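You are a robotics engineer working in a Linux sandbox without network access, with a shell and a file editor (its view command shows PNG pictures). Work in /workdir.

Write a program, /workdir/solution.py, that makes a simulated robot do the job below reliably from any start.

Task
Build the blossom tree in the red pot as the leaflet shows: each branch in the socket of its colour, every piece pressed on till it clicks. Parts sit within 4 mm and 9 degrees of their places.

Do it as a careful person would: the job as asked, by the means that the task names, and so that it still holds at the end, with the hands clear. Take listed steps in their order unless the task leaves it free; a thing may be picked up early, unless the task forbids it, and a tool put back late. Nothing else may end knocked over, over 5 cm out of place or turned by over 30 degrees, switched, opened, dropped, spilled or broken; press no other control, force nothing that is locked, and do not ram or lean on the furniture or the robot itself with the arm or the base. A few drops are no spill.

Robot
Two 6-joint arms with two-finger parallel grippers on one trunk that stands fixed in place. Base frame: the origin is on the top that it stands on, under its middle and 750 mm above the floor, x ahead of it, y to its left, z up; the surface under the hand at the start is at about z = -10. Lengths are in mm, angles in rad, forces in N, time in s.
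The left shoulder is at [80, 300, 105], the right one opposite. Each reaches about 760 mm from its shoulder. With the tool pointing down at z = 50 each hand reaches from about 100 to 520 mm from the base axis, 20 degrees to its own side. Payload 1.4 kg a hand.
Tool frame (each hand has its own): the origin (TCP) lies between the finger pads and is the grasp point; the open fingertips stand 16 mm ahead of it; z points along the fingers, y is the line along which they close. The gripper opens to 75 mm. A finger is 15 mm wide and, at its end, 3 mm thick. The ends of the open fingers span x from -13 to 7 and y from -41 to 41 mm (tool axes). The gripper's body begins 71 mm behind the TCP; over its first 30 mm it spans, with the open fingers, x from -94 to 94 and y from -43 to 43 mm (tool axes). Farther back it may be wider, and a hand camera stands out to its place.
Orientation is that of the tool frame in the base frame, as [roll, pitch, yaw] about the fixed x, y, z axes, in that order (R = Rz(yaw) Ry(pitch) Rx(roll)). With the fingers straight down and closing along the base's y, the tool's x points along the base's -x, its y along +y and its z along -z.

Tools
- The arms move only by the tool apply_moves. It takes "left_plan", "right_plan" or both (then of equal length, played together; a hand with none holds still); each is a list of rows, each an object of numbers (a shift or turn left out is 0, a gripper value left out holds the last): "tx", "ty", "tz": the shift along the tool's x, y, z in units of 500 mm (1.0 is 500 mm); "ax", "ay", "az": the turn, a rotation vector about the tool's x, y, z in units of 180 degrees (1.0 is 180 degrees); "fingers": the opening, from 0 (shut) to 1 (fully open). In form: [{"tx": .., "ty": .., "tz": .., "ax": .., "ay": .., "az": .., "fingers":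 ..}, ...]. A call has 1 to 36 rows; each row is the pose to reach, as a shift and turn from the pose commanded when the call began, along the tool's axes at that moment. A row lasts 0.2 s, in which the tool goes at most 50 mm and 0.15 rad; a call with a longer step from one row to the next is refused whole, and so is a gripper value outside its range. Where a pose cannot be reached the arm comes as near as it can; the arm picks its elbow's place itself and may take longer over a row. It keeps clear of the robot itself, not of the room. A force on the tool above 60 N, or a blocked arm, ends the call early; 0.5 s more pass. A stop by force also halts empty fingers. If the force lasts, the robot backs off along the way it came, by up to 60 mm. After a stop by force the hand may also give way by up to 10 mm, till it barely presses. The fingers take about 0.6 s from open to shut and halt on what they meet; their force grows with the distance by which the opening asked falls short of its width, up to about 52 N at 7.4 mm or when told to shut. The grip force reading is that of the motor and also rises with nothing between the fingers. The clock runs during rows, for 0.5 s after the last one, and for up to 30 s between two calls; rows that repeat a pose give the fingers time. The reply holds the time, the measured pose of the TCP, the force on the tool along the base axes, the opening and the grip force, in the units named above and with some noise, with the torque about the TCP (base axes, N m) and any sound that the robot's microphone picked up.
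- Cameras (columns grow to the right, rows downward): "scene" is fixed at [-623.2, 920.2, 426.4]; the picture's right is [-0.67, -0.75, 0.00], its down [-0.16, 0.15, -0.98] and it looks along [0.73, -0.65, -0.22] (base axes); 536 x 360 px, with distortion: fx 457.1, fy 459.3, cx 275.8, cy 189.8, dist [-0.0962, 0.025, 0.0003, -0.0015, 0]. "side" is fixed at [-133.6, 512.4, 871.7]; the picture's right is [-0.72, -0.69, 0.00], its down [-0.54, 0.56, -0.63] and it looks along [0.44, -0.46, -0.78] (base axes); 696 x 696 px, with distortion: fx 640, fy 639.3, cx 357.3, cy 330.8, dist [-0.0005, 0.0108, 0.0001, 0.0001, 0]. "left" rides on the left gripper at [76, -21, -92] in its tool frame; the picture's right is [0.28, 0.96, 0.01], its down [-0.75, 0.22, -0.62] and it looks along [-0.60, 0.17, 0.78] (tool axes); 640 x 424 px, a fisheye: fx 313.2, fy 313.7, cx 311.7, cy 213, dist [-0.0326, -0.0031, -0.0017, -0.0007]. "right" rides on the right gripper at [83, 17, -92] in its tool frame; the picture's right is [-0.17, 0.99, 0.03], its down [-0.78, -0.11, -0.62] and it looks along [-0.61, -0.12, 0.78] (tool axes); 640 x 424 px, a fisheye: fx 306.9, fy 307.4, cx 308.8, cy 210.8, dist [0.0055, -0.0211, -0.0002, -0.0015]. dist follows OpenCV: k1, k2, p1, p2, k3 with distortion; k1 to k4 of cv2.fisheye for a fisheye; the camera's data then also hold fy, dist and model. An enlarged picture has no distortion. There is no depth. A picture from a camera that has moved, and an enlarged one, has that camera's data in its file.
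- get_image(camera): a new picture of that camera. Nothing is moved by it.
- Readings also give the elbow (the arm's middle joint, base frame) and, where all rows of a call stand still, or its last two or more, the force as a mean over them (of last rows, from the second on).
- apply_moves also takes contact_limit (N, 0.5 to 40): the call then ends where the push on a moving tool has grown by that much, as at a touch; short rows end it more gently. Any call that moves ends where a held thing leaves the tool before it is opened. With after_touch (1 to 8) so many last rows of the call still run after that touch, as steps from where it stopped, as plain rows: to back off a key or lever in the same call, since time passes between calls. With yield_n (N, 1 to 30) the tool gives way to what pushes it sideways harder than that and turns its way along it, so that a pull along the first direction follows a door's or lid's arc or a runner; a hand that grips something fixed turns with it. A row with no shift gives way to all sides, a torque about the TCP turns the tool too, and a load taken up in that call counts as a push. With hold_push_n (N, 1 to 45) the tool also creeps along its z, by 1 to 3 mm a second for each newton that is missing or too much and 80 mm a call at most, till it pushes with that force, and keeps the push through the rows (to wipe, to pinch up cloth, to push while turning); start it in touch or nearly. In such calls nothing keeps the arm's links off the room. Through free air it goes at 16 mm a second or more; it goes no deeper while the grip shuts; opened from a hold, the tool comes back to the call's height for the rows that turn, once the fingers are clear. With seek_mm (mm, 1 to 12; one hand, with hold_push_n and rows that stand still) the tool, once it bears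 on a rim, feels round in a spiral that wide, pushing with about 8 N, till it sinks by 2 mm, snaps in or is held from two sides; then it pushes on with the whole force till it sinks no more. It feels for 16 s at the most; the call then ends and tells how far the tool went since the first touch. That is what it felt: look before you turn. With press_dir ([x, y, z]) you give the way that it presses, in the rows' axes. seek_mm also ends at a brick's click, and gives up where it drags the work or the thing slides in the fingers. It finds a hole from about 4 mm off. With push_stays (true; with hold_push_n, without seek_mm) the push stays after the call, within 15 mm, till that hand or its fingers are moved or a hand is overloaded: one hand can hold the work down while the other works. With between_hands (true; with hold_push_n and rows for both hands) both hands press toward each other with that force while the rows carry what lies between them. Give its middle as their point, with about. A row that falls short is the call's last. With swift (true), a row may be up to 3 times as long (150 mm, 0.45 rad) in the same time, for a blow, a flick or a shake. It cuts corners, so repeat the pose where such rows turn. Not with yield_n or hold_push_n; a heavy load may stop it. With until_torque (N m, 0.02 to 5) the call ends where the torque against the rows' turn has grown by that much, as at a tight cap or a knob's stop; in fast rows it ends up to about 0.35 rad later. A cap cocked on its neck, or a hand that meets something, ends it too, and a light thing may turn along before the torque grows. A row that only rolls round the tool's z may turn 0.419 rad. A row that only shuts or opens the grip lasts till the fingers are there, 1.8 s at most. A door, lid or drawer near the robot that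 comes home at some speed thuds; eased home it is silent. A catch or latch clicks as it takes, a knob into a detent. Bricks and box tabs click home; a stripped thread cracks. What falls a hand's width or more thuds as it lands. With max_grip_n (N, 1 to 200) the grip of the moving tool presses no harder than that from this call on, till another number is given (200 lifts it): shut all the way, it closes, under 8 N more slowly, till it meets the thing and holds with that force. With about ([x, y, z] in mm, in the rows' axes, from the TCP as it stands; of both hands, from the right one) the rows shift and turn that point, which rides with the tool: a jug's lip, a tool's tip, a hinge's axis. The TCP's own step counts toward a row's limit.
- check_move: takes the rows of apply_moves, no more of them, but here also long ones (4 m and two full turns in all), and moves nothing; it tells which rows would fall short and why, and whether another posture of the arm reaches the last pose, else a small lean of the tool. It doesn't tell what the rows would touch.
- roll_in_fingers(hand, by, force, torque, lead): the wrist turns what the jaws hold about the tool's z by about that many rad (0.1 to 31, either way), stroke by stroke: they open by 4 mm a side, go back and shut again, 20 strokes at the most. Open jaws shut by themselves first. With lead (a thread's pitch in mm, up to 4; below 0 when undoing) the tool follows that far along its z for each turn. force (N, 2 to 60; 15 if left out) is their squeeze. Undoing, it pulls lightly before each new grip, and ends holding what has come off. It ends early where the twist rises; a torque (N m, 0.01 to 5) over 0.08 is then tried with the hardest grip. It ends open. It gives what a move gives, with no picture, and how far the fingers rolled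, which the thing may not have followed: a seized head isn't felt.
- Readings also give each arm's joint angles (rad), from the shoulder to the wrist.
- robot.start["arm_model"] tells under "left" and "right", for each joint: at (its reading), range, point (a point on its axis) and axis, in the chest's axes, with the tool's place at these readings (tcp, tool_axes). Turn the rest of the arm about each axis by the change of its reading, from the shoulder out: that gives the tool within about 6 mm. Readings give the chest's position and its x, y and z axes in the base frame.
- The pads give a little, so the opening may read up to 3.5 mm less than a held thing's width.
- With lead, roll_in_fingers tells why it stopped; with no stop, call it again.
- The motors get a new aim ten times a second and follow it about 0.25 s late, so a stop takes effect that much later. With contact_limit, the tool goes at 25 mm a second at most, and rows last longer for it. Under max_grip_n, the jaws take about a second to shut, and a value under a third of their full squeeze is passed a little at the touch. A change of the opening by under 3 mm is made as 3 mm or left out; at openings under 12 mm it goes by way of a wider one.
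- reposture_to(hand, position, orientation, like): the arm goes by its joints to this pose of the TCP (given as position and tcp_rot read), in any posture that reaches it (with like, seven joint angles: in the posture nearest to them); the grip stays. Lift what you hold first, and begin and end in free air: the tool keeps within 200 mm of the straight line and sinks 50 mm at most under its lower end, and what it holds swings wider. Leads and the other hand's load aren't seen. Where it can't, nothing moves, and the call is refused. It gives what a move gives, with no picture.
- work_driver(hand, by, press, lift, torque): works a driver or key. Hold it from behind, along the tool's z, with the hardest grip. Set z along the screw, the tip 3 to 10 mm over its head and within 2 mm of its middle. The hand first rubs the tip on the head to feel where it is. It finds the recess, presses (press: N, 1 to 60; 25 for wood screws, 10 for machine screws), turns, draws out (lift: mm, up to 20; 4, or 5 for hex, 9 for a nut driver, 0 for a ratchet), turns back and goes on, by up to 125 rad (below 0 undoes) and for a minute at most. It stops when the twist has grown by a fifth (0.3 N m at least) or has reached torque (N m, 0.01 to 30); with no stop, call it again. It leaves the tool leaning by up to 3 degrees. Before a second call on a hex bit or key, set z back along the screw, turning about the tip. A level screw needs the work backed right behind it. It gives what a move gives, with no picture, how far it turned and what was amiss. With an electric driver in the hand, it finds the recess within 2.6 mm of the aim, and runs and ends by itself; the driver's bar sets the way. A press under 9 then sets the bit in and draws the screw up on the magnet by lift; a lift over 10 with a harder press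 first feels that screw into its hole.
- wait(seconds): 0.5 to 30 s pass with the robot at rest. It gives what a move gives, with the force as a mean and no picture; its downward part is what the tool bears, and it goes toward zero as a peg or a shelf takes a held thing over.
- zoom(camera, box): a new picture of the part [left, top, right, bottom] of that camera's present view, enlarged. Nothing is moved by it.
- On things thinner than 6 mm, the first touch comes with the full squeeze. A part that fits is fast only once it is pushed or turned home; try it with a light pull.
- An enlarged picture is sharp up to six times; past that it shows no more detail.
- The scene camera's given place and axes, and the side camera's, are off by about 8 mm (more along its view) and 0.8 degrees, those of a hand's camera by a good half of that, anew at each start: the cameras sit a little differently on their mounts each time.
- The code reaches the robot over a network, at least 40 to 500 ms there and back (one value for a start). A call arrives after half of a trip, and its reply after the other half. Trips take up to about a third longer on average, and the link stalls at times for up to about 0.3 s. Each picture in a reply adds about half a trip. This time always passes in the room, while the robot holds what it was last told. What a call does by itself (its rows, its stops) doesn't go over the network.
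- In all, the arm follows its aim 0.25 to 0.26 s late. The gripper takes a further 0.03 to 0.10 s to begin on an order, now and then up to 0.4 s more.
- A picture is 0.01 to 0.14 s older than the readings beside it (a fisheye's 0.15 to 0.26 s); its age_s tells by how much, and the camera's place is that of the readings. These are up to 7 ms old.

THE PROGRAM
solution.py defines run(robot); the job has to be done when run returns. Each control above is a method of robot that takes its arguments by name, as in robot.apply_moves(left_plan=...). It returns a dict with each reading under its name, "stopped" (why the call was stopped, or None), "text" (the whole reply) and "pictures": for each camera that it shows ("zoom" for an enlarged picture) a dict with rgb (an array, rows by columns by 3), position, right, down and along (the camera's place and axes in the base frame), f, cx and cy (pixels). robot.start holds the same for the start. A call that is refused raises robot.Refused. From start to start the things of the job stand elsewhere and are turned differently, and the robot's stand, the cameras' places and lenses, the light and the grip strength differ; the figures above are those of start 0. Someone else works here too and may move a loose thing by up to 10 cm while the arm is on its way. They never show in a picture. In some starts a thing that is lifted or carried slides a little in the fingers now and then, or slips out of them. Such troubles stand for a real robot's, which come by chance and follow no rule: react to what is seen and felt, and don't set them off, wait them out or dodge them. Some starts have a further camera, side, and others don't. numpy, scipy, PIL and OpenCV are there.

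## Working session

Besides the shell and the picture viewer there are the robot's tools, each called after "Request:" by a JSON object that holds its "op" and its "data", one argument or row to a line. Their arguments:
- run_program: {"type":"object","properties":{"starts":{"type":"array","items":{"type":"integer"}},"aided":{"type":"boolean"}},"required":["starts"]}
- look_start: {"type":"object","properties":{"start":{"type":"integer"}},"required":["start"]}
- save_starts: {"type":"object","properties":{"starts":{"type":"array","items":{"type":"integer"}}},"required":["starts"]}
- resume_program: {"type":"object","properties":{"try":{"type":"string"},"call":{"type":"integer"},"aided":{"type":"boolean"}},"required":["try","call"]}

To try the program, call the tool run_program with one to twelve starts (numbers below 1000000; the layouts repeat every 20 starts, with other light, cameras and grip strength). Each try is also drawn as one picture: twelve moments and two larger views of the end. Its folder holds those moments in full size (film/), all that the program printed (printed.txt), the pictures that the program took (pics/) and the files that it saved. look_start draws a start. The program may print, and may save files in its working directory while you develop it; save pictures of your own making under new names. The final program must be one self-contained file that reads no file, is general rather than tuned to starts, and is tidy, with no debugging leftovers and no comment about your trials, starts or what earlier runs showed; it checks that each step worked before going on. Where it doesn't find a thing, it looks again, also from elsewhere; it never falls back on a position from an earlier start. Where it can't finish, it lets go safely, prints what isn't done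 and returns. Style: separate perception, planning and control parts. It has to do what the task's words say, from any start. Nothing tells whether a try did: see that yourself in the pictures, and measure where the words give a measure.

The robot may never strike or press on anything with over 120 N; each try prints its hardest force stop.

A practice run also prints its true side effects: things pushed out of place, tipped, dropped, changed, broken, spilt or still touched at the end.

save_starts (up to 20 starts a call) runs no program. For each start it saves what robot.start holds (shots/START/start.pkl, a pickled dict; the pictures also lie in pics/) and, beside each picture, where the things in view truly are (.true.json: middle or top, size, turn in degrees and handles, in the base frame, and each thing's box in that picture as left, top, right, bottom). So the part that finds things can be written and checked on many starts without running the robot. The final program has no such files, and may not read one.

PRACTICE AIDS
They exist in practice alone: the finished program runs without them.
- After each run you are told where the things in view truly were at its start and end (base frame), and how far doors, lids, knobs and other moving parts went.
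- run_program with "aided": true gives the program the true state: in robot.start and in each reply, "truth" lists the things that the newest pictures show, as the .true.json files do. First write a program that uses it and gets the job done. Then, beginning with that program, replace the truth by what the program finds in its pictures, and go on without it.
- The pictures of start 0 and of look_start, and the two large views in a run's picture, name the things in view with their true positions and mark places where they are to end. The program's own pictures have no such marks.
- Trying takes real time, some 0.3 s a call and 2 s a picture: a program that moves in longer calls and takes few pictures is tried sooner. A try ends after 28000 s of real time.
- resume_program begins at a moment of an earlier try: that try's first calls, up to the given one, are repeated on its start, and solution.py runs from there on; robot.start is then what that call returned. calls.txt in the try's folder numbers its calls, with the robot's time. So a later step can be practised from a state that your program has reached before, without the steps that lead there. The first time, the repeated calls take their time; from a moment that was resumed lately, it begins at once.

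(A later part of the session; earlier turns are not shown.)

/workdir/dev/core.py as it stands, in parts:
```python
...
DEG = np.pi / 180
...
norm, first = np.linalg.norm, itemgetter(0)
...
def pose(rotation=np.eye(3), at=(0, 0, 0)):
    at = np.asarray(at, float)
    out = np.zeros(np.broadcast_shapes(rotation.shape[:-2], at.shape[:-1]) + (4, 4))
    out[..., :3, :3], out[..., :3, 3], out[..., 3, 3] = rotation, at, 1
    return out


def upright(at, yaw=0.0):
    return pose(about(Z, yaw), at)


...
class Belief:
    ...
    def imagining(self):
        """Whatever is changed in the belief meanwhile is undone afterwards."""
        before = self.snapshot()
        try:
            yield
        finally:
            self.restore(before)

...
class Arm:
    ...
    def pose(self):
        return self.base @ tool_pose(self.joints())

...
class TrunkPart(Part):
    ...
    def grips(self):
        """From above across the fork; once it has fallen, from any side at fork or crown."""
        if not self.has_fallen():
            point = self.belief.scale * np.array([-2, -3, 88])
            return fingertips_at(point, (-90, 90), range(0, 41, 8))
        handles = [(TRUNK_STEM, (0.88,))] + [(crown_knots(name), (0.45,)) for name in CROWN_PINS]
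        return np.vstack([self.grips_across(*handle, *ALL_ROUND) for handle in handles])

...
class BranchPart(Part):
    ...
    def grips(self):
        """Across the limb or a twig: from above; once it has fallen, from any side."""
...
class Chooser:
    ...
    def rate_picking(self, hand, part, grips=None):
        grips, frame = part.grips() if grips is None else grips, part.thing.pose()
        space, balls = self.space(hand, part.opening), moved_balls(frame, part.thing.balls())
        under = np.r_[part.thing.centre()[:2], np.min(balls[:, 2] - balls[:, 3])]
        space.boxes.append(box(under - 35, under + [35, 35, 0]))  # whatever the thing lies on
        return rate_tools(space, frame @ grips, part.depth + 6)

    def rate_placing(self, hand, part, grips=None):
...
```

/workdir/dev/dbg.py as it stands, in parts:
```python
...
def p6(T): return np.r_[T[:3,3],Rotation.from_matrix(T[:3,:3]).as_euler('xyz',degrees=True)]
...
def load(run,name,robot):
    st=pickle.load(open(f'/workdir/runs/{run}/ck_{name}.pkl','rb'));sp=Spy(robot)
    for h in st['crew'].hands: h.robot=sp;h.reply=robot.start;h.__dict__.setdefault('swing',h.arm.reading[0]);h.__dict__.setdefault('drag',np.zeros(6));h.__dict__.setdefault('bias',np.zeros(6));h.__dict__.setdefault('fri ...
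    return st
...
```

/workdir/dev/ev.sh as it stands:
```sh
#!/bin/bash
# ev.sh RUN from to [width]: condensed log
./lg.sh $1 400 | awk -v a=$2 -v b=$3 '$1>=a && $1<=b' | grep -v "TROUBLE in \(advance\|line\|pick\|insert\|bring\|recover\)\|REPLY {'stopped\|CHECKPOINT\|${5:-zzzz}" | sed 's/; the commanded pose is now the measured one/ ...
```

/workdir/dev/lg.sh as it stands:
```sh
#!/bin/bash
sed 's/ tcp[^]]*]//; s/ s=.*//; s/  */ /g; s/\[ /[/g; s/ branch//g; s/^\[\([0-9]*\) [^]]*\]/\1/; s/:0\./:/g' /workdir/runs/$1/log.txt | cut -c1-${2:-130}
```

```bash
cd /workdir/dev; grep -h "find_wood\|turn_tree\|ease" ../runs/054_start{3102,8103,1111,2105,997,4115,777795,9118,6112}/log.txt | cut -c1-110; bash ev.sh 054_start8103 470 530 150 "see \|locate\|path" | head -70
```

```text
[105 254s 248] ease 0.00
[105 254s 722] ease 1.00
[108 293s 753] turn_tree [247.27 154.82  38.48   0.     0.    14.35]
[112 296s 758] release DONE off[ 0.2  0.4  0.4  0.1 -0.1 -0.1] clicked=True local[ 0.2  0.4  0.4  0.1 -0.1 -0.
[138 369s 865] release DONE  clicked=False local[279.6  30.   10.2  23.8  17.  -79. ]
[158 431s 963] release DONE off[ 0.6  0.2  1.8  0.1  3.6 -0.2] clicked=False local[307.2 350.1  18.   -0.3   4
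[178 480s 1020] release DONE off[0.4 0.7 2.  0.9 3.4 0.1] clicked=False local[307.7 350.4  18.2   0.5   4.2 -8
[200 533s 1078] release DONE off[ 0.8 -0.1  2.4 -2.4  4.  -0.1] clicked=False local[307.  349.9  18.6  -2.8   
[223 596s 1158] release DONE off[0.7 0.5 2.5 1.1 3.6 0.1] clicked=False local[307.5 350.   18.7   0.7   4.4 -8
[242 644s 1223] release DONE off[ 1.   0.7  3.1  0.4  3.7 -0. ] clicked=False local[307.8 349.8  19.3   0.    
[261 690s 1283] release DONE off[0.6 0.7 3.1 1.  3.5 0. ] clicked=False local[307.8 350.1  19.3   0.6   4.2 -8
[283 743s 1355] release DONE off[0.6 0.9 3.5 1.  3.5 0. ] clicked=False local[308.  350.2  19.7   0.6   4.3 -8
[303 793s 1423] release DONE off[ 0.7  1.   3.7  1.1  3.3 -0. ] clicked=False local[308.1 350.2  19.9   0.8   
[322 840s 1479] release DONE off[0.4 1.  3.9 0.3 3.6 0.1] clicked=False local[308.  350.4  20.   -0.    4.3 -8
[344 893s 1530] release DONE off[-0.5 -0.2  4.2 -1.4  3.9  0.3] clicked=False local[306.7 351.1  20.4  -1.8   
[370 962s 1604] release DONE off[0.3 0.8 4.2 1.  3.8 0. ] clicked=False local[307.8 350.5  20.4   0.6   4.5 -8
[389 1010s 1657] release DONE off[0.3 1.  3.9 0.3 3.6 0. ] clicked=False local[308.  350.5  20.1  -0.    4.3 -
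[408 1058s 1719] release DONE off[ 0.5  1.1  4.3  1.1  3.2 -0. ] clicked=False local[308.1 350.3  20.4   0.7  
[429 1107s 1778] release DONE off[0.6 1.  4.5 1.2 3.5 0. ] clicked=False local[308.1 350.2  20.7   0.8   4.3 -
[449 1155s 1833] release DONE off[0.4 1.4 4.6 0.8 3.3 0. ] clicked=False local[308.4 350.4  20.7   0.4   4.  -
[471 1209s 1885] release DONE off[-0.2  0.1  5.  -2.3  4.   0. ] clicked=False local[307.1 350.9  21.2  -2.7  
[496 1270s 1945] release DONE off[-0.1  0.1  4.9 -3.1  4.   0. ] clicked=False local[307.1 350.8  21.1  -3.5  
[101 207s 461] ease 1.00
[101 207s 461] turn_tree [290.95 121.52  37.49  -0.04   0.17  -1.93]
[105 240s 491] release DONE off[ 0.2  0.2  0.3  0.1 -0.3 -0.2] clicked=True local[ 0.2  0.2  0.3  0.1 -0.3 -0.
[132 297s 574] release DONE off[ 0.9 -0.   1.6 -1.   2.3  0.9] clicked=False local[-12.2  27.7  46.8  -1.    2
[169 378s 725] release DONE off[ 0.5 -0.   1.7 -0.4 -0.4 -0.3] clicked=False local[ -14.9  -25.9   37.6   -0.4
[207 461s 867] release DONE off[ 0.2 -0.   1.8 -0.6  3.3  1.7] clicked=False local[22.3 19.2 71.7 -0.6  3.3 41
[243 538s 994] release DONE off[-0.2  0.2  1.6 -0.3 -0.1 -0.3] clicked=False local[ 21.1 -19.8  62.1  -0.3  -0
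[283 628s 1103] release DONE off[ 0.3  0.   1.4 -0.3 -0.1 -0.8] clicked=False local[ 48.  -26.6  32.8  -0.3  -
[334 776s 1387] release DONE off[ 0.1  0.   0.1 -0.  -0.2  0.1] clicked=True local[  47.2   25.5   43.    -0. 
[362 834s 1460] release DONE off[-0.  -0.1  1.2 -0.1  0.2  6. ] clicked=False local[ 96.9   0.   38.3  -0.1   
[414 968s 1643] release DONE off[ 0.2 -0.3  1.3  0.   0.   0.2] clicked=False local[ 45.6 -26.8  32.7   0.    
[459 1065s 1760] release DONE off[-0.2  0.1  1.2  0.1  0.3 -0.2] clicked=False local[ 44.8  25.7  44.2   0.1  
[102 222s 224] ease 0.00
[102 222s 382] ease 0.00
[102 222s 711] ease 0.48
[102 222s 714] ease 0.00
[102 222s 861] ease 0.00
[105 261s 901] turn_tree [236.67 181.09  41.29   0.     0.    -4.18]
[109 264s 906] release DONE off[ 0.3  0.3  0.3  0.3 -0.1  0.3] clicked=True local[ 0.3  0.3  0.3  0.3 -0.1  0.
[135 318s 977] release DONE off[ 0.9 -0.2  1.7 -0.3  2.8  0.9] clicked=False local[-12.9  29.7  50.1  -0.3   2
[175 407s 1109] release DONE off[ 0.8  0.1  1.6 -0.3 -0.4 -0.3] clicked=False local[ -16.   -28.    40.    -0.
[214 497s 1234] release DONE off[ 0.2 -0.1  1.8 -0.5  3.1  1.6] clicked=False local[23.9 20.6 76.6 -0.5  3.1 4
[256 594s 1389] release DONE off[-0.   0.   1.6 -0.3 -0.4  0.4] clicked=False local[ 22.5 -21.4  66.3  -0.3  -
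[298 692s 1525] release DONE off[ 0.3 -0.1  1.4 -0.5 -0.3 -0.1] clicked=False local[  51.5  -28.7   35.    -0.
[355 846s 1719] release DONE off[ 0.4 -0.1  1.3 -0.4  0.2  0.1] clicked=False local[  50.5   27.    47.3   -0.
[397 941s 1857] release DONE off[-0.1 -0.2  1.3 -0.2  0.5  0.1] clicked=False local[103.7   0.   41.   -0.2   
[449 1074s 2011] release DONE off[ 0.3 -0.1  1.2  0.1  0.2  0.1] clicked=False local[  48.9  -28.7   34.9    0
[489 1157s 2097] release DONE off[-0.4 -0.1  1.1  0.2 -0.  -0.3] clicked=False local[ 47.8  27.5  47.2   0.2  
[532 1253s 2195] release DONE off[ 0.  -0.4  1.3  0.2  0.2  0.9] clicked=False local[ 98.2  -0.2  41.1   0.2  
[578 1358s 2302] release DONE off[ 0.  -0.1  1.2 -0.2 -0.1 -0.9] clicked=False local[ 45.5 -28.3  34.9  -0.2  
[622 1451s 2395] release DONE off[-0.4 -0.1  1.2 -0.4 -0.1 -1.3] clicked=False local[ 45.   27.4  47.3  -0.4  
[675 1583s 2523] release DONE off[ 0.1 -0.2  1.2 -0.2 -0.1  0.1] clicked=False local[  91.4    0.2   41.    -0
[733 1721s 2664] release DONE off[ 0.   0.1  1.2  0.3 -0.1 -0.3] clicked=False local[ 42.5 -28.3  34.9   0.3  
[791 1866s 2826] release DONE off[-0.1  0.2  1.1 -0.1  0.3  0.7] clicked=False local[ 41.9  27.5  47.2  -0.1  
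[835 1955s 2933] release DONE off[ 0.4  0.   1.1  0.5 -0.1 -0.1] clicked=False local[85.9  0.  40.9  0.5 -0.1 
[896 2100s 3103] release DONE off[ 0.2 -0.3  1.4  0.  -0.2  0.1] clicked=False local[  -4.8  -24.9  122.7    0
[936 2184s 3200] release DONE off[-0.1  0.1  1.3  0.1  0.1 -0.1] clicked=False local[ -7.6  24.7 134.8   0.1  
[103 241s 555] ease 0.46
[103 241s 864] ease 1.00
[106 280s 897] turn_tree [188.1   72.55  39.38   0.     0.   -12.77]
[110 284s 901] release DONE off[ 0.3 -0.8  0.5  0.5 -0.1  0.4] clicked=True local[ 0.3 -0.8  0.5  0.5 -0.1  0.
[135 339s 976] release DONE off[ 1.1 -0.   1.6 -0.9  2.7  0.8] clicked=False local[-13.2  30.   50.3  -0.9   2
[171 425s 1091] release DONE off[ 0.9 -0.1  1.6 -0.5 -0.4 -0.5] clicked=False local[ -16.3  -28.2   40.3   -0.
[212 515s 1219] release DONE off[ 0.1  0.1  2.  -0.4  3.3  1.5] clicked=False local[23.9 20.7 77.2 -0.4  3.3 4
[248 607s 1353] release DONE off[-0.1  0.1  1.5 -0.3 -0.1 -0.1] clicked=False local[ 22.7 -21.5  66.7  -0.3  -
[288 713s 1488] release DONE off[-0.1 -0.1  0.2 -0.3  0.  -0.1] clicked=True local[ 51.9 -28.7  34.   -0.3   0
[318 788s 1569] release DONE off[-0.2  0.1 -0.   0.3  0.1 -0.4] clicked=True local[50.8 27.4 46.3  0.3  0.1 29
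[351 864s 1647] release DONE off[-0.   0.1  1.2 -0.7 -0.2  1.3] clicked=False local[104.6  -0.1  41.3  -0.7  -
[404 1017s 1862] release DONE off[-0.1  0.2  0.1  0.3  0.1 -0.4] clicked=True local[ 49.2 -28.5  33.9   0.3   
[434 1093s 1950] release DONE off[ 0.1 -0.2  1.1 -0.1 -0.3  2.9] clicked=False local[  48.3   27.6   47.4   -0
[478 1193s 2061] release DONE off[-0.3 -0.1  1.1 -0.4 -0.3  0.1] clicked=False local[99.1 -0.3 41.1 -0.4 -0.3 
[528 1338s 2252] release DONE off[ 0.   0.2  0.2  0.3 -0.4 -0.3] clicked=True local[ 45.6 -28.6  34.    0.3  -
[556 1399s 2309] release DONE off[-0.1 -0.2  1.3 -0.3 -0.2 -0.2] clicked=False local[  44.9   27.7   47.6   -0
[606 1531s 2459] release DONE off[ 0.2 -0.   1.2  0.1 -0.2  0.7] clicked=False local[ 92.    0.2  41.2   0.1  
[654 1661s 2593] release DONE off[ 0.2  0.3  0.   0.  -0.2  0.4] clicked=True local[ 42.4 -28.5  33.9   0.   -
[682 1722s 2654] release DONE off[ 0.1  0.1  1.2  0.2  0.2 -0.3] clicked=False local[42.  27.6 47.6  0.2  0.2 
[724 1813s 2745] release DONE off[ 0.  -0.6  1.1 -0.  -0.3  0.8] clicked=False local[ 86.4   0.3  41.1  -0.   
[777 1962s 2923] release DONE off[ 0.3 -0.5  1.4 -0.2 -0.3  0.3] clicked=False local[ -4.6 -24.9 123.4  -0.2  
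[821 2062s 3026] release DONE off[-0.2 -0.   1.3  0.  -0.2  0.3] clicked=False local[  -7.4   25.   135.6    0
[105 244s 241] ease 0.00
[105 244s 648] ease 0.69
[105 244s 973] ease 1.00
[108 284s 1002] turn_tree [235.1  166.73  38.26   0.     0.    -6.02]
[112 287s 1009] release DONE off[-1.5  1.3  0.4 -0.1 -0.1  2.8] clicked=True local[-1.5  1.3  0.4 -0.1 -0.1  2
[138 346s 1079] release DONE off[ 0.8 -0.2  1.3 -1.2  1.8  0.6] clicked=False local[-12.3  28.3  47.5  -1.2   
[175 436s 1210] release DONE off[ 0.5 -0.   1.6 -0.3 -0.4  0.1] clicked=False local[ -15.3  -26.5   38.3   -0.
[214 530s 1337] release DONE off[ 0.2 -0.2  1.8 -0.3  2.9  1.4] clicked=False local[22.9 19.5 73.3 -0.3  2.9 4
[249 619s 1450] release DONE off[-0.1  0.1  1.6 -0.4 -0.2  0.2] clicked=False local[ 21.6 -20.4  63.6  -0.4  -
[291 721s 1565] release DONE off[ 0.2 -0.2  1.2 -0.2  0.5 -0.1] clicked=False local[ 49.4 -27.5  33.4  -0.2   
[342 872s 1788] release DONE off[ 0.5 -0.2  1.3 -0.2  0.4 -0.5] clicked=False local[  48.1   25.7   45.3   -0.
[384 974s 1912] release DONE off[ 0.1 -0.1  1.2 -0.4  0.4 -0.7] clicked=False local[  99.2   -0.    39.2   -0.
[436 1121s 2092] release DONE off[ 0.1 -0.1  0.1 -0.1 -0.3  0.3] clicked=True local[  46.8  -27.2   32.3   -0.
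[469 1192s 2164] release DONE off[ 0.  -0.1  1.2  0.1  0.3 -0.9] clicked=False local[  45.9   26.1   45.2    0
[505 1288s 2247] release DONE off[-1.3  1.8  0.1 -0.1 -0.2 -0.4] clicked=False local[200.4 -77.8  -6.2  -0.1  
[532 1351s 2314] release DONE off[ 0.2 -0.   1.2  0.2  0.3  0. ] clicked=False local[ 94.3  -0.1  39.2   0.2  
[594 1494s 2439] release DONE off[ 0.1  0.1  1.2 -0.3 -0.2 -1.1] clicked=False local[ 43.5 -27.2  33.4  -0.3  
[647 1610s 2548] release DONE off[-0.1 -0.1  1.2 -0.6 -0.4 -0.2] clicked=False local[ 42.7  26.2  45.2  -0.6  
[705 1773s 2714] release DONE off[ 0.3  0.1  1.2 -0.1 -0.3  0.2] clicked=False local[ 87.2   0.3  39.2  -0.1  
[761 1929s 2879] release DONE off[ 0.2  0.2  0.  -0.1 -0.5 -0.1] clicked=True local[ 40.5 -27.   32.2  -0.1  -
[790 2001s 2966] release DONE off[ 0.3 -0.2  1.2  0.3 -0.1  0.7] clicked=False local[40.2 26.1 45.2  0.3 -0.1 
[836 2111s 3074] release DONE off[ 0.2 -0.1  1.1  0.2 -0.2 -0.1] clicked=False local[81.8  0.2 39.2  0.2 -0.2 
[904 2276s 3265] release DONE off[ 0.  -0.4  1.3  0.  -0.2  0.1] clicked=False local[ -4.2 -23.8 117.3   0.   
[946 2370s 3381] release DONE off[-0.   0.1  1.3  0.  -0.2 -0.2] clicked=False local[ -7.2  23.6 128.9   0.   
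[112 220s 590] ease 0.31
[112 220s 953] ease 1.00
[115 259s 984] turn_tree [241.51 165.    40.77   0.     0.    -3.37]
[119 262s 989] release DONE off[ 0.1  0.1  0.3  0.4 -0.2  0.3] clicked=True local[ 0.1  0.1  0.3  0.4 -0.2  0.
[147 320s 1063] release DONE off[ 0.9 -0.1  1.7 -1.4  2.9  0.8] clicked=False local[-12.4  28.2  47.8  -1.4   
[186 408s 1190] release DONE off[ 0.7  0.1  1.6 -0.1 -0.3 -0.1] clicked=False local[ -15.2  -26.6   38.2   -0.
[227 503s 1329] release DONE off[ 0.2 -0.2  1.9 -0.4  3.2  1.5] clicked=False local[22.8 19.5 73.2 -0.4  3.2 4
[267 595s 1454] release DONE off[ 0.   0.2  1.8 -0.3 -0.2 -0.1] clicked=False local[ 21.7 -20.4  63.5  -0.3  -
[314 707s 1576] release DONE off[ 0.1 -0.2  1.3  0.   0.5 -0.2] clicked=False local[ 49.1 -27.2  33.4   0.    
[369 853s 1807] release DONE off[ 0.1 -0.3  1.2 -0.5 -0.   0.8] clicked=False local[  48.    26.    45.1   -0.
[409 934s 1902] release DONE off[ 0.3  0.   1.2 -0.6 -0.   0.1] clicked=False local[  98.7   -0.    39.1   -0.
[463 1078s 2081] release DONE off[ 0.  -0.3  1.3  0.   0.3  0.5] clicked=False local[ 46.7 -27.4  33.4   0.   
[504 1162s 2178] release DONE off[ 0.2  0.2  1.2  0.3 -0.4  0.9] clicked=False local[ 46.2  26.1  45.1   0.3  
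[549 1259s 2268] release DONE off[ 0.2 -0.2  1.2  0.2  0.1 -2.1] clicked=False local[ 94.1  -0.3  39.1   0.2  
[602 1400s 2413] release DONE off[ 0.3  0.2  1.2  0.2 -0.5 -0.7] clicked=False local[ 43.2 -26.9  33.4   0.2  
[653 1502s 2511] release DONE off[ 0.  -0.2  1.2 -0.3 -0.2 -1.5] clicked=False local[ 42.5  26.2  45.1  -0.3  
[709 1640s 2649] release DONE off[ 0.  -0.4  1.1 -0.4 -0.2 -1.3] clicked=False local[ 87.2   0.4  39.1  -0.4  
[782 1809s 2827] release DONE off[-0.4  0.2  1.2  0.2 -0.2 -0.2] clicked=False local[ 40.2 -26.9  33.3   0.2  
[838 1950s 2989] release DONE off[-0.1 -0.2  1.2  0.4  0.   0.8] clicked=False local[39.7 25.8 45.1  0.4  0.  
[879 2038s 3081] release DONE off[ 0.3 -0.2  1.1  0.4  0.   0.2] clicked=False local[81.8  0.  39.   0.4  0.  
[986 2282s 3299] release DONE off[  -1.3    1.2    4.9   50.1   29.2 -120.2] clicked=False local[ 201.7 -119.5
[1013 2339s 3365] release DONE off[ 0.2  0.1  1.4 -0.   0.2  3.4] clicked=False local[ -4.4 -23.9 117.   -0.  
[1138 2624s 3603] release DONE off[-9.4  2.3  4.5 24.9 52.6 16.3] clicked=False local[ 197.7 -129.4    0.1   2
[1160 2670s 3644] release DONE off[-5.2  2.3  4.9 24.8 52.5  6.9] clicked=False local[ 197.7 -125.2    0.4   2
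[1180 2714s 3682] release DONE off[-4.6  0.6  1.7 -0.1 -0.4 -1.1] clicked=False local[ 199.4 -124.6   -2.7   -
[1209 2780s 3744] release DONE off[-0.3  0.1  1.2  0.2  0.4 -0.4] clicked=False local[  -6.9   23.6  128.4    
[101 201s 620] ease 0.31
[101 201s 956] ease 1.00
[104 239s 985] turn_tree [241.88 164.69  39.63   0.     0.    -3.34]
[108 242s 989] release DONE off[ 0.3  0.   0.1  0.4 -0.2  0.2] clicked=True local[ 0.3  0.   0.1  0.4 -0.2  0.
[133 295s 1059] release DONE off[ 0.9 -0.1  1.8 -1.   2.8  0.8] clicked=False local[-12.4  28.3  47.9  -1.    
[171 384s 1211] release DONE off[ 0.7  0.1  1.6 -0.5 -0.5  0. ] clicked=False local[ -15.3  -26.6   38.2   -0.
[236 540s 1413] release DONE off[ 0.1  0.1  1.8 -0.4  3.1  1.5] clicked=False local[22.6 19.7 73.1 -0.4  3.1 4
[284 647s 1547] release DONE off[ 0.   0.2  1.6 -0.3 -0.3 -0. ] clicked=False local[ 21.7 -20.3  63.3  -0.3  -
[328 748s 1664] release DONE off[ 0.3  0.   1.4 -0.2 -0.3  0.5] clicked=False local[  48.9  -27.1   33.4   -0.
[382 888s 1885] release DONE off[ 0.  -0.5  1.1 -0.2  0.2 -0.5] clicked=False local[  47.8   26.1   44.9   -0.
[422 976s 1998] release DONE off[ 0.3 -0.1  1.2 -0.4 -0.1  0.4] clicked=False local[  98.7    0.1   39.1   -0.
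[475 1115s 2175] release DONE off[-0.1 -0.3  1.3  0.1  0.3  2.2] clicked=False local[ 46.5 -27.3  33.4   0.1  
[520 1199s 2261] release DONE off[ 0.2  0.2  1.2 -0.  -0.  -0.4] clicked=False local[45.8 26.3 45.1 -0.  -0.  
[562 1283s 2340] release DONE off[ 0.2 -0.2  1.3  0.3  0.1 -2.3] clicked=False local[ 94.   -0.2  39.1   0.3  
[619 1407s 2476] release DONE off[ 0.1  0.1  1.3  0.1 -0.5 -0.8] clicked=False local[ 43.2 -27.   33.4   0.1  
[661 1490s 2559] release DONE off[ 0.   0.2  1.2  0.2 -0.5 -0.6] clicked=False local[ 42.3  26.   45.1   0.2  
[714 1623s 2698] release DONE off[ 0.3 -0.1  1.1  0.  -0.5 -1. ] clicked=False local[ 87.1   0.3  39.    0.   
[773 1763s 2848] release DONE off[-0.2  0.1  1.1  0.2 -0.3 -1.8] clicked=False local[ 40.3 -27.   33.2   0.2  
[827 1898s 3006] release DONE off[ 0.3  0.1  1.2  0.4  0.1 -0.4] clicked=False local[40.  26.1 45.   0.4  0.1 
[874 1987s 3095] release DONE off[-0.  -0.3  1.2  0.1 -0.1 -0.4] clicked=False local[81.7 -0.1 39.1  0.1 -0.1 
[934 2115s 3238] release DONE off[-0.  -0.5  1.4 -0.1  0.  -1.3] clicked=False local[ -4.1 -23.6 116.9  -0.1  
[976 2200s 3339] release DONE off[-0.   0.1  1.3 -0.3  0.1  1.9] clicked=False local[ -7.1  23.6 128.5  -0.3  
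[103 256s 693] ease 1.00
[103 256s 693] turn_tree [254.59 154.18  38.08  -0.11   0.2    0.14]
[107 290s 723] release DONE off[ 0.3  0.3  0.2 -0.1 -0.2  0. ] clicked=True local[ 0.3  0.3  0.2 -0.1 -0.2  0.
[134 357s 818] release DONE off[ 1.  -0.3  1.5 -0.9  2.5  0.6] clicked=False local[-12.   28.   46.8  -0.9   2
[182 480s 1022] release DONE off[ 0.6  0.   1.5 -0.3 -0.4 -0.3] clicked=False local[ -15.   -26.1   37.4   -0.
[223 578s 1161] release DONE off[ 0.2 -0.2  1.8 -0.4  3.1  1.7] clicked=False local[22.5 19.1 71.8 -0.4  3.1 4
[261 675s 1299] release DONE off[-0.3  0.2  1.6 -0.3 -0.2 -0. ] clicked=False local[ 21.1 -19.8  62.2  -0.3  -
[304 793s 1471] release DONE off[-0.1  0.2  1.3  0.2 -0.3  1.5] clicked=False local[ 48.1 -26.7  32.7   0.2  -
[356 953s 1684] release DONE off[ 0.1 -0.2 -0.1 -0.5  0.1 -0.4] clicked=True local[  47.1   25.5   42.9   -0.5
[387 1028s 1772] release DONE off[ 0.1 -0.2  0.  -0.1 -0.2  1.5] clicked=True local[  96.9    0.1   37.2   -0.
[419 1100s 1852] release DONE off[ 0.2 -0.1  1.3  0.   0.2 -0.3] clicked=False local[  45.7  -26.7   32.7    0
[460 1196s 1959] release DONE off[-0.1  0.2  0.   0.  -0.2 -0.7] clicked=True local[44.7 25.5 43.1  0.  -0.2 4
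[484 1262s 2021] release DONE off[-0.1 -0.   0.   0.1  0.1  1.2] clicked=True local[ 92.1   0.   37.2   0.1   
[512 1334s 2094] release DONE off[ 0.1  0.1  1.2  0.1 -0.5  0.6] clicked=False local[ 42.4 -26.5  32.7   0.1  
[548 1421s 2191] release DONE off[-0.  -0.1  0.   0.1 -0.6 -0.4] clicked=True local[ 41.8  25.5  43.    0.1  -
[574 1486s 2256] release DONE off[-0.   0.  -0.  -0.4 -0.4 -0.7] clicked=True local[ 85.5  -0.   37.1  -0.4  -
[609 1567s 2336] release DONE off[ 0.1  0.2  1.1  0.1 -0.4 -0.3] clicked=False local[ 39.8 -26.4  32.6   0.1  
[657 1718s 2495] release DONE off[0.  0.1 0.  0.3 0.2 0.2] clicked=True local[38.9 25.6 43.1  0.3  0.2 45.2]
[683 1784s 2554] release DONE off[ 0.1  0.  -0.1  0.2  0.1  0.9] clicked=True local[79.9  0.1 37.1  0.2  0.1 3
[711 1854s 2622] release DONE off[ 0.1 -0.1  0.1 -0.2 -0.2 -0.2] clicked=True local[ -4.3 -23.4 113.4  -0.2  -
[737 1918s 2681] release DONE off[-0.1 -0.2  0.1  0.1 -0.2  0.4] clicked=True local[ -6.8  22.9 124.7   0.1  -
[135 335s 335] release DONE  clicked=False local[ 393.7  501.7    7.9  -63.9   27.9 -139.7]
[157 384s 400] TROUBLE in release the trunk did not stay as it was put
[229 598s 834] TROUBLE in release the trunk did not stay as it was put
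[253 649s 909] release DONE  clicked=False local[356.4 425.3   7.  -10.8  69.5   2.6]
[281 715s 990] release DONE off[0.9 1.3 0.4 0.4 0.  0.1] clicked=False local[362.4 196.7  17.1   0.3   0.   11
[304 767s 1042] ease 0.00
[304 767s 1383] ease 1.00
[307 806s 1416] turn_tree [235.67 142.87  37.85   0.     0.    -1.81]
[311 809s 1422] release DONE off[ 0.3  0.   0.3  0.3 -0.2  0. ] clicked=True local[ 0.3  0.   0.3  0.3 -0.2  0
[338 871s 1499] release DONE off[ 1.  -0.1  1.8 -1.1  2.5  0.8] clicked=False local[-12.7  29.   48.9  -1.1   
[377 971s 1631] release DONE off[ 0.5 -0.   1.7 -0.4 -0.3  0.1] clicked=False local[ -15.6  -27.    39.2   -0.
[417 1075s 1745] release DONE off[ 0.2  0.   1.9 -0.5  3.1  1.6] clicked=False local[23.2 20.1 74.8 -0.5  3.1 
[480 1228s 1930] release DONE off[-0.1  0.2  1.5 -0.3 -0.3 -0.2] clicked=False local[ 22.  -20.7  64.6  -0.3  
[528 1348s 2053] release DONE off[-0.   0.1  1.2 -0.3 -0.3 -0. ] clicked=False local[ 50.4 -27.8  34.   -0.3  
[627 1621s 2345] release DONE off[ 0.2 -0.   0.1 -0.4 -0.2  0.6] clicked=True local[  49.2   26.6   44.9   -0.
[656 1685s 2401] release DONE off[ 0.1 -0.1 -0.1 -0.4 -0.2  0.3] clicked=True local[ 101.2    0.1   38.7   -0.
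[686 1754s 2463] release DONE off[-0.2  0.2  1.3 -0.   0.2 -0.4] clicked=False local[ 47.8 -27.4  34.1  -0.   
[732 1876s 2567] release DONE off[-0.1 -0.1 -0.1  0.1  0.1 -0.7] clicked=True local[ 46.7  26.6  44.8   0.1   
[759 1944s 2628] release DONE off[-0.   0.   0.   0.2  0.   0.1] clicked=True local[ 96.    0.   38.8   0.2   
[791 2013s 2692] release DONE off[ 0.3 -0.2  1.2 -0.2 -0.1  0.7] clicked=False local[  44.   -27.5   34.    -0
[832 2114s 2796] release DONE off[-0.   0.1  0.  -0.3 -0.2 -0.9] clicked=True local[ 43.5  26.5  44.9  -0.3  -
[856 2169s 2850] release DONE off[-0.1 -0.1 -0.   0.2 -0.2 -0.3] clicked=True local[ 89.2  -0.1  38.7   0.2  -
[886 2236s 2933] release DONE off[-0.3  0.2  1.2  0.1 -0.1 -1.6] clicked=False local[ 41.1 -27.5  34.    0.1  
[944 2413s 3132] release DONE off[ 0.  -0.  -0.1  0.1 -0.2 -0.5] clicked=True local[40.6 26.6 44.8  0.1 -0.2 7
[976 2488s 3209] release DONE off[ 0.2  0.1 -0.1  0.5 -0.   0.2] clicked=True local[83.4  0.1 38.6  0.5 -0.   
[1006 2554s 3278] release DONE off[ 0.  -0.1  0.2 -0.1  0.1 -0.7] clicked=True local[ -4.5 -24.5 118.4  -0.1  
[1028 2610s 3335] release DONE off[-6.8  4.6  4.1 50.1 29.5 56.1] clicked=False local[ 203.6 -147.4   -2.5   5
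[1052 2663s 3394] release DONE off[-0.2  0.1  0.1  0.3 -0.1  0.6] clicked=True local[ -7.2  23.9 130.1   0.3  
470 line e[-0.3 0.1 0.7] r F[0 -3 -2] op0.0 g40 off[-0.2 0.1 1.2 0.1 0.3 -0.3]
471 watch off[-0.8 0.3 0.7 -0.1 0.1 -0.5]
471 push_home DONE off[-0.8 0.3 0.7 -0.1 0.1 -0.5] True local[44.3 26.1 43.7 -0.1 0.1 -30.5]
471 PART 10 bl blue (tip)
471 best_flower right 0.48 [369. -248. 15.]
475 line e[-0.5 0.7 -0.5] r F[0 0 0] op41.7 g0 
477 line e[1. 1.2 0.9] r F[-1 0 2] op41.7 g0 
478 line e[0.4 0.2 0.8] r F[1 1 0] op41.7 g0 
479 grip r F[1 1 -1] op24.0 g6 
480 line e[-0.5 -0.1 -0. ] r F[0 0 -1] op24.0 g5 
481 pick DONE False local[11.6 -0.4 21.3 -139.6 -12.8 103.3]
481 turn_seat right 0.54
483 bring DONE off[-2.8 -0.2 20.6 -0.3 0.1 -0.3] False local[11.6 -0.4 21.3 -139.6 -12.8 103.3]
485 watch off[-2.8 -0.7 19.6 -0.1 -0.1 -0.7]
486 line e[-0.5 -0.5 0.6] r F[2 2 2] op27.1 g6 off[0. 0.8 13.1 0.2 0.1 -0.1]
488 watch off[0.3 0.6 12.9 0.3 0.1 -0.1]
489 feel_down r F[0 -2 -2] op27.1 g5 off[-0.4 0.4 3.7 -0.1 0.1 -0.2]
490 line e[0.1 -0.3 0.4] r F[0 1 0] op27.1 g6 off[-0.3 0.1 0.9 -0.1 0.1 -0.2]
490 press r [244. 227. 145. 179. 42. -110.] d [-1.1 -3.3 -11.8] (7, 0.08) st [0. 0.04 0.03 0.08 -0. -0. ]
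491 push [-2. -6. 1.] 27.1 off[-0.3 0.1 -1.6 0.1 0.2 -0. ] tip [-0. 0. -2.5] [-0.3 -0. 0.2] oth 0.1
492 push [0. -2. 2.] 26.6 off[-2.4 7.5 -21.5 3.2 1.1 0.2] tip [-2.6 -6.5 -22.6] [-3.3 1.2 0.3] oth 0.4
493 push [-0. -2. -1.] 26.6 off[-0.8 3. -11.9 1.6 0.5 -0. ] tip [-1.3 -2.3 -12.9] [-1.6 0.7 0.2] oth 0.4
495 watch off[-8.1 -0.5 8. 1.7 7.7 0. ]
496 line e[-0.8 0. -0.6] r F[1 4 1] op26.6 g3 off[0.7 0.4 16.8 0.4 0.1 0.3]
499 watch off[9.5 -0.8 19.8 1.2 -6.7 1.3]
500 line e[-0.6 0.4 1.1] r F[0 1 1] op26.6 g4 off[0.7 0. 13.7 -0.3 -0.3 -0. ]
502 watch off[0.9 0.1 13.6 -0.2 -0.4 0. ]
503 line e[-0.4 -0.4 1.4] r F[0 1 0] op26.6 g4 off[0.1 0.5 12.9 -0.1 -0.1 -0.1]
504 feel_down r F[1 3 3] op26.6 g4 off[-0.2 -0.2 5.2 -0.3 0.2 -0.1]
505 line e[0.6 1.1 3.4] r F[1 0 2] op26.6 g3 off[0.2 -1.3 4. -0.5 0.1 -0.1]
506 feel_down r F[-2 -5 -3] op26.6 g3 off[-0.2 -1.9 5.1 -1.3 -0.1 -0.2]
507 line e[-0.2 -1. -2.4] r F[-1 -2 -1] op26.6 g3 off[-0.4 0.9 15. 0. 0. -0. ]
510 watch off[-0.4 3.5 16. 8.4 1.9 0.2]
511 line e[1.9 -0.5 -0.9] r F[1 3 0] op26.6 g3 off[-1.8 -0.7 11.6 0.1 0.3 -0.4]
513 watch off[-1.2 -0.6 11.2 1. 0.5 -0.3]
514 line e[-0.3 0.5 0.6] r F[2 2 0] op26.6 g3 off[0.5 -0.2 12. 0.2 0.1 -0.1]
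515 feel_down r F[1 2 2] op26.6 g3 off[1.9 -2.8 10.8 -1.4 -0.4 -0.1]
515 PRINT bl blue (tip): the bl on the blue (tip) does not go on
516 line e[-0. 0.4 -0.5] r F[0 -1 -2] op26.6 g4 off[2.2 -3.2 24.1 -1.4 -0.4 -0.1]
517 line e[-1.2 0. -0.4] r F[0 0 -1] op26.6 g4 
517 turn_seat right 0.00
517 turn_seat right 0.00
517 turn_seat right 0.00
517 turn_seat right 0.00
517 turn_seat right 0.00
517 turn_seat right 0.00
517 turn_seat right 0.00
517 turn_seat right 0.00
517 turn_seat right 0.00
517 turn_seat right 0.00
517 turn_seat right 0.00
517 turn_seat right 0.00
517 turn_seat right 0.00
517 turn_seat right 0.00
517 turn_seat right 0.00
517 turn_seat right 0.00
517 turn_seat right 0.00
517 turn_seat right 0.00
517 turn_seat right 0.00
517 turn_seat right 0.00
517 turn_seat right 0.00
517 turn_seat right 0.00
517 turn_seat right 0.00
517 turn_seat right 0.00
517 turn_seat right 0.00
517 turn_seat right 0.00
517 turn_seat right 0.00
517 turn_seat right 0.00
517 turn_seat right 0.00
517 turn_seat right 0.00
```

```bash
cd /workdir/dev; sed -n 20,226p ../src/50_control.py | sed -n '45,190p'
```

```text
    def play(self, aims, opening=None, **options):
        """Runs through joint aims, one for each row."""
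        steps = [self.aim]
        for aim in aims:
            if not np.isfinite(aim).all():
                raise Trouble("a pose is out of reach")
            count = int(rows_needed(tool_pose(steps[-1]), tool_pose(aim)) / 1.1) + 1
            steps += list(np.linspace(steps[-1], aim, count + 1)[1:])
        for begin in range(1, len(steps), 36):
            self.send(np.array(steps[begin:begin + 36]), opening, options)

    def rows(self, aims):
        steps = inverse(tool_pose(self.aim)) @ tool_pose(aims)
        return [dict(zip(("tx", "ty", "tz", "ax", "ay", "az"), map(float, row)))
                for row in np.c_[steps[:, :3, 3] / 500, turn_vector(steps) / np.pi]]

    def can_aim_at(self, joints):
        rows = self.rows(np.linspace(self.aim, self.arm.reading_for(joints), 4)[1:])
        return "row 3" not in self.call("check_move", **{f"{self.side}_plan": rows})["text"]

    def apply(self, aims, opening=None, **options):
        rows = self.rows(aims)
        if opening is not None:
            rows[0]["fingers"] = float(np.clip(opening / FULL_OPENING, 0, 1))
        try:
            self.reply = self.call("apply_moves", **{f"{self.side}_plan": rows}, **options)
        except self.robot.Refused as refusal:
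            raise Trouble(f"a move was refused: {refusal}") from None
        self.aim = aims[-1]
        self.emptied |= "left the tool" in str(self.reply["stopped"])
        self.sync()

    def send(self, aims, opening, options):
        self.apply(aims, opening, **options)
        stopped = self.reply["stopped"]
        short = "".join(str(text) for key, text in self.reply.items() if "out of reach" in key)
        if not stopped and not short:
            return
        if not self.take_aim_anew() and not stopped:
            # The arm still aims near the row that fell short, and may be pressing on something.
            self.aim = aims[int(re.findall(r"\d+", f"{short} 0")[0]) - 1]
            self.apply(np.linspace(self.aim, joints_for(self.measured()), 8)[1:])
            self.take_aim_anew()
        if stopped or rows_needed(self.measured(), tool_pose(aims[-1])) > 0.6:
            raise Trouble(stopped or "the arm fell short")

    def take_aim_anew(self):
        """Makes the commanded pose a known one again, after a move that did not run as told."""
        self.aim = joints_for(self.measured())
        try:
            self.reply = self.call("reposture_to", hand=self.side,
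                                   position=self.value("position").tolist(),
                                   orientation=self.value("tcp_rot").tolist())
        except self.robot.Refused:
            return False
        self.sync()
        return True

    def follow(self, path, opening=None, pace=1.0):
        """Goes along true joint postures and slows down at each of them."""
        corners, aims = [self.aim] + [self.arm.reading_for(joints) for joints in path[1:]], []
        for start, end in zip(corners, corners[1:]):
            tools = tool_pose(np.linspace(start, end, 9))
            length = sum(rows_needed(a, b) for a, b in zip(tools, tools[1:])) / pace
            count = np.arange(int(1.1 * length) + 3)
            speeds = np.minimum(np.minimum(count, count[::-1]) + 1, 3)
            aims += list(start + np.outer(np.cumsum(speeds) / speeds.sum(), end - start))
        self.play(aims + 2 * aims[-1:], opening)
        self.drag = np.clip(self.drag + (corners[-1] - corners[-2]) / JOINT_FRICTION, -1, 1)
        lag = self.aim - self.arm.reading - self.drag * self.friction
        self.bias = 0.4 * self.bias + 0.6 * lag

    def creep(self, tools, opening=None, free=True):
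        """Goes through true tool poses, aiming past each by the lag that friction causes.

        It stops short of the joints' limits.  A move that ends in free air also teaches the lag.
        """
        arm, aims, last = self.arm, [], self.arm.reading
        for joints in arm.joints_for(tools):
            if arm.room(joints) < min(0.02, arm.room(arm.joints())):
                break
            wanted = arm.reading_for(joints)
            self.drag = np.clip(self.drag + np.nan_to_num(wanted - last) / (0.12 * DEG), -1, 1)
            aims.append(wanted + self.bias + self.drag * self.friction)
            last = wanted
        self.play(aims + aims[-1:], opening)
        if free:
            lag = last - arm.reading
            lag /= max(1, norm(lag) / (0.7 * DEG))
            self.bias, self.friction = self.bias + 0.3 * lag, self.friction + 0.04 * lag * self.drag

    def line(self, goal, step=6.0, **options):
        """Goes straight to a true tool pose, by a step for each row and slower at the end."""
        start = self.arm.pose()
        count = int(40 * rows_needed(start, goal) / step + 0.5) + 1
        self.creep(between(start, goal, 1 - np.linspace(1, 0, count + 1)[1:] ** 1.5), **options)

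    def feel_down(self, start, goal, radius, pivot, wobble=0.0):
        """Sinks from one tool pose to another in a widening spiral, wobbling about a point."""
        shares = np.linspace(0, 1, 28)
        spiral = (0.2 + 0.8 * shares[:, None]) * np.tile(ring(7), (4, 1))
        stirs = pose(turn(wobble * spiral), pivot + radius * spiral) @ pose(at=-pivot)
        self.creep(np.array([*(stirs @ between(start, goal, shares)), goal]), free=False)

    def settle(self, goal, point, within=0.8):
        """Homes in on a true tool pose, till a point of the tool is plumb with its place."""
        for _ in range(4):
            miss = carry(goal, point) - carry(self.arm.pose(), point)
            if norm(miss[:2]) < within and abs(miss[2]) < 2:
                break
            self.line(goal)

    def grip(self, opening, force=200):
        self.emptied = False
        self.play([self.aim], opening, max_grip_n=force)

    def holds(self):
        return self.arm.opening > 3 and not self.emptied

    def press(self, point, forces, give, stir):
        """Pushes down at a point, harder and harder till there is a click.

        The push leans round in a narrow cone, which frees a peg that jams in its socket.  It ends
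        early where the work yields by more than a given way under one of the forces.
        """
        arm, rest, last, clicks = self.arm, self.aim, 0.0, self.belief.clicks
        per_newton = np.array([strain(arm, arm.joints(), point, axis) for axis in (X, Y, Z)])
        cone = stir * np.sin(np.linspace(0, np.pi, 12))[:, None] * np.tile(ring(6), (2, 1)) - Z
        for force in forces:
            pushes = np.vstack([np.outer(np.linspace(last, force, 4)[1:], -Z), force * cone])
            before, allowed, last = arm.pose(), give if last else 8.0, force
            self.play(rest + pushes @ per_newton)
            if self.belief.clicks > clicks or norm((arm.pose() - before)[:3, 3]) > allowed:
                break
        if last:
            self.play(rest + np.outer(np.linspace(last, 0, 7)[1:], -Z) @ per_newton)

    @contextmanager
    def bearing_on(self, point, force):
        """Keeps a steady push down at a point meanwhile."""
        past = strain(self.arm, self.arm.joints(), point, -force * Z)
        ramp = self.aim + np.outer(np.linspace(0, 1, 9), past)
        self.play(ramp[1:])
        try:
            yield
        finally:
```

```bash
cd /workdir/dev; cat > q.py <<'E'
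from dbg import *
import sys
b0=load('054_start3102','0',NoRobot)['b'];print('pot0',p6(b0.pot.pose()))
b=load('054_start3102','1',NoRobot)['b'];crew=b.crew;B=crew.belief;p=b.todo[0];ch=b.chooser;pot=b.pot
print('pot1',p6(pot.pose()))
g=p.grips();print(len(g))
for h in crew.hands:
    pk=ch.rate_picking(h,p,g);print(h.side,'pick',(pk>0).sum(),pk.max().round(2))
    for a,d in ((0,0),(-3,0),(-10,0),(0,(15,0)),(0,(0,-15)),(0,(-15,0)),(0,(0,15))):
        with B.imagining():
            pot.local=pose(at=np.r_[d*np.ones(2),0])@pot.local@upright((0,0,0),a*DEG)
            pl=ch.rate_placing(h,p,g);print('  ',a,d,(pl>0).sum(),pl.max().round(2),'both',(pl*pk>0).sum(),(pl*pk).max().round(3))
E
timeout 575 python3 q.py; grep -h "best_grip" ../runs/054_start3102/log.txt | head -5 | cut -c1-100
```

```text
pot0 [247.42 151.91  38.27   0.     0.34  24.05]
pot1 [247.27 155.32  38.43  -0.12   0.08  17.54]
495
left pick 77 0.51
   0 0 29 0.39 both 1 0.0
   -3 0 29 0.39 both 3 0.039
   -10 0 31 0.39 both 13 0.105
   0 (15, 0) 31 0.39 both 5 0.053
   0 (0, -15) 28 0.39 both 0 0.0
   0 (-15, 0) 30 0.38 both 0 0.0
   0 (0, 15) 28 0.39 both 2 0.007
right pick 0 0.0
   0 0 0 0.0 both 0 0.0
   -3 0 0 0.0 both 0 0.0
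   -10 0 0 0.0 both 0 0.0
   0 (15, 0) 0 0.0 both 0 0.0
   0 (0, -15) 0 0.0 both 0 0.0
   0 (-15, 0) 0 0.0 both 0 0.0
   0 (0, 15) 0 0.0 both 0 0.0
```

```bash
cd /workdir/dev; cat > potmove.py <<'E'
from dbg import *
import sys,glob
for r in sys.argv[1:]:
  for d in sorted(glob.glob(f'/workdir/runs/{r}_start*')):
    P=[]
    for k in range(19):
        if os.path.exists(f'{d}/ck_{k}.pkl'): P.append(p6(load(d.split('/')[-1],str(k),NoRobot)['b'].pot.pose())[[0,1,5]])
    P=np.array(P)-P[0];print(d.split('/')[-1][9:].rjust(6),' '.join(f'{norm(p[:2]):.0f}' for p in P[1:]),'| xy',P[-1,:2].round(),'yaw',' '.join(f'{p[2]:.0f}' for p in P[[1,5,10,-1] if len(P)>10 else [1,-1]]))
E
python3 potmove.py 054 046
```

```text
  1111 3 4 4 4 5 5 4 4 5 4 5 4 5 5 6 6 7 6 | xy [4. 4.] yaw -21 -21 -20 -22
  2105 9 9 11 12 15 17 17 17 17 16 13 13 14 15 15 14 14 14 | xy [12. -8.] yaw -12 -12 -13 -13
  2290 0 1 0 1 1 1 1 0 1 1 0 1 1 0 1 1 1 0 | xy [0. 0.] yaw -0 -0 0 0
  3102 3 | xy [-0.  3.] yaw -7 -7
  4115 4 15 29 34 50 52 52 51 51 51 50 51 50 52 50 50 50 51 | xy [ 44. -25.] yaw -11 -6 -5 -5
  5107 0 1 0 1 1 1 1 1 0 0 0 0 1 0 1 1 1 1 | xy [0. 1.] yaw 0 0 0 0
  6112 3 13 25 33 45 45 44 45 44 45 45 44 43 43 43 43 43 42 | xy [ 37. -19.] yaw -12 -4 -5 -7
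  7106 0 1 1 1 1 1 1 1 1 2 1 0 0 0 1 1 1 0 | xy [0. 0.] yaw 0 -0 -0 -0
777795 2 12 25 33 40 42 42 42 41 41 41 42 43 44 44 44 44 45 | xy [ 43. -14.] yaw -11 -10 -10 -9
  8103 0 0 1 0 0 1 1 1 0 1 | xy [1. 0.] yaw 0 -0 0 0
  9118 4 4 4 3 3 5 4 5 4 4 4 5 4 4 4 4 4 4 | xy [ 4. -0.] yaw 0 0 0 0
   997 4 5 4 4 4 5 5 5 5 5 5 5 5 5 5 4 5 5 | xy [3. 4.] yaw -18 -15 -15 -15
    64 0 0 1 1 1 1 1 1 3 1 1 1 3 2 2 2 2 2 | xy [ 2. -1.] yaw 0 -0 0 0
    65 9 11 11 11 11 11 12 12 12 11 12 12 12 12 12 12 12 12 | xy [11.  3.] yaw -10 -10 -10 -10
    66 4 8 12 22 24 25 25 25 25 24 24 24 24 23 25 26 24 24 | xy [21. 12.] yaw 0 1 3 3
    67 0 1 1 1 1 1 1 1 1 1 1 1 1 2 1 1 1 1 | xy [ 1. -1.] yaw -0 -0 -0 -0
    68 1 1 1 1 1 1 2 2 3 2 3 2 2 3 3 3 3 4 | xy [3. 3.] yaw -0 -0 -1 -0
    69 1 2 2 1 1 3 3 4 4 3 2 3 4 4 4 3 3 3 | xy [ 3. -2.] yaw -0 -1 -1 -1
    70 0 1 1 1 1 1 1 1 0 1 1 1 1 2 1 1 1 1 | xy [ 1. -1.] yaw -0 -0 0 0
    71 7 8 8 8 8 9 9 11 9 10 10 10 13 13 16 15 15 16 | xy [16. -3.] yaw -22 -22 -22 -23
    72 4 3 3 3 3 5 4 4 4 4 5 5 4 4 6 7 7 7 | xy [7. 1.] yaw -12 -12 -11 -11
    73 0 2 1 1 1 3 3 4 4 3 3 4 4 6 5 8 4 5 | xy [ 3. -3.] yaw 0 -0 0 -0
    74 1 0 1 1 1 0 1 1 1 1 1 1 2 2 2 2 1 2 | xy [ 1. -2.] yaw 0 0 -0 -0
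    75 0 0 0 1 1 1 1 2 1 1 2 1 2 2 2 2 2 2 | xy [2. 1.] yaw -0 -0 -0 0
```

```bash
cd /workdir/dev; bash ev.sh 054_start4115 147 290 130 "see \|locate\|path\|line\|feel\|grip\|DONE\|turn_seat" | grep "push\|press\|PART" | sed 's/off\[[^]]*\]//; s/ (10, 0.15)//' | head -48; grep -n "JOINT_STIFF\|JOINT_FRICTION" ../src/10_robot.py; grep -n "'push" dbg.py | cut -c1-400
```

```text
149 choose_press 56 left None
155 press l [228. 195. 120. -155. -9. -144.] d [1.5 5.4 -3. ] st [-0. 0.11 0.18 0.02 0.55 0.1 ]
156 push [0. -0. 13.] 0.0  tip [-0. 2. -2.4] [0.4 0. -0.1] oth -0.2
157 push [-1. 0. 18.] 0.0  tip [0.9 3.8 -5.1] [1.1 0. -0.1] oth -0.9
158 push [0. 1. 26.] 0.0  tip [1.2 5.2 -7.8] [1.8 0. -0.2] oth 0.4
159 push [1. -4. 31.] 0.0  tip [8.3 7.7 -9.5] [2.7 -2.2 -0.2] oth 0.0
160 push [1. 1. -0.] 0.0  tip [5.8 1.3 -1.1] [0.3 -1.7 -0. ] oth -1.0
163 PART 2 red
188 choose_press 56 left None
193 press l [234. 136. 110. 155. 14. 134.] d [-4.3 1.7 -3. ] st [-0. 0.14 0.17 -0.08 -0.4 -0.11]
194 push [-1. 0. 13.] 0.0  tip [-0.6 -1.1 -2. ] [-0.4 0.5 0.2] oth -1.6
195 push [-1. 1. 20.] 0.0  tip [0.5 -0.9 -2.9] [-0.3 0.2 0.1] oth -1.1
196 push [1. 1. 25.] 0.0  tip [-0.6 0.1 -7.2] [-0.3 1.3 0.3] oth -0.6
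197 push [-1. 1. 32.] 0.0  tip [3.1 -6.1 -8.1] [-1.6 0.5 0.5] oth -0.6
198 push [1. -1. 34.] 0.0  tip [6.8 -23.6 -9.6] [-6.3 -0. 0.7] oth -0.9
199 push [-1. -2. 1.] 0.0  tip [3.2 -3.4 -0.2] [-1.4 0. 0.4] oth -1.4
202 PART 3 green
229 choose_press 56 left None
236 press l [289. 164. 146. -180. 15. 150.] d [-3.6 3.9 -2. ] st [-0. 0.17 0.19 0.1 -0.01 -0. ]
237 push [-1. 1. 12.] 0.0  tip [-1.6 -0.5 -2. ] [-0.3 0.4 -0.2] oth -0.7
238 push [-1. 0. 20.] 0.0  tip [-1.8 -0.4 -2.6] [-0.3 0.5 -0.2] oth -0.1
239 push [-2. -0. 25.] 0.0  tip [-3.8 0.7 -7.7] [0.1 1.6 -0. ] oth -0.1
240 push [-1. 0. 29.] 0.0  tip [2.7 2.9 -9. ] [1.1 0.4 -0.3] oth -1.2
241 push [-2. 2. -3.] 0.0  tip [5.9 1.6 -1.1] [0.3 -1.2 0. ] oth -0.8
244 PART 4 white
269 choose_press 56 left None
275 press l [292. 127. 137. -180. 10. 150.] d [-2.6 2.7 -2.2] st [-0. 0.19 0.17 -0.02 0.01 -0. ]
276 push [1. -2. 13.] 0.0  tip [0. 0.3 -1.4] [-0.1 -0.1 0.3] oth -1.5
277 push [0. -0. 19.] 0.0  tip [-1. -0.7 -2.2] [-0.6 -0.1 0.2] oth -1.2
278 push [-0. -1. 24.] 0.0  tip [1. 0.3 -6.1] [-0. 0.1 0.4] oth -1.9
279 push [0. -2. 29.] 0.0  tip [4.9 -4.7 -8.1] [-1.1 -0.5 0.3] oth -1.3
280 push [-1. 1. 32.] 0.0  tip [12.1 -10.5 -9.9] [-2.1 -1.6 0.5] oth -2.5
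281 push [-4. 2. -2.] 0.0  tip [6.5 -5.8 -1.3] [-1.8 -1.3 0.4] oth -1.5
284 PART 5 sprig red (right)
12:JOINT_STIFFNESS = np.array([80, 80, 80, 10, 10, 10]) * 1000.0  # N mm / rad
13:JOINT_FRICTION = np.array([0.26, 0.33, 0.07, 0.23, 0.19, 0.12]) * DEG  # as a lag behind the aim
132:    for n in ('pick','bring','insert','release','push_home'): wrap(Fitter,n,lambda s,a,k,r:f'DONE {off()} clicked={Log.part.clicked()} local{p6(Log.part.thing.local).round(1)}')
```

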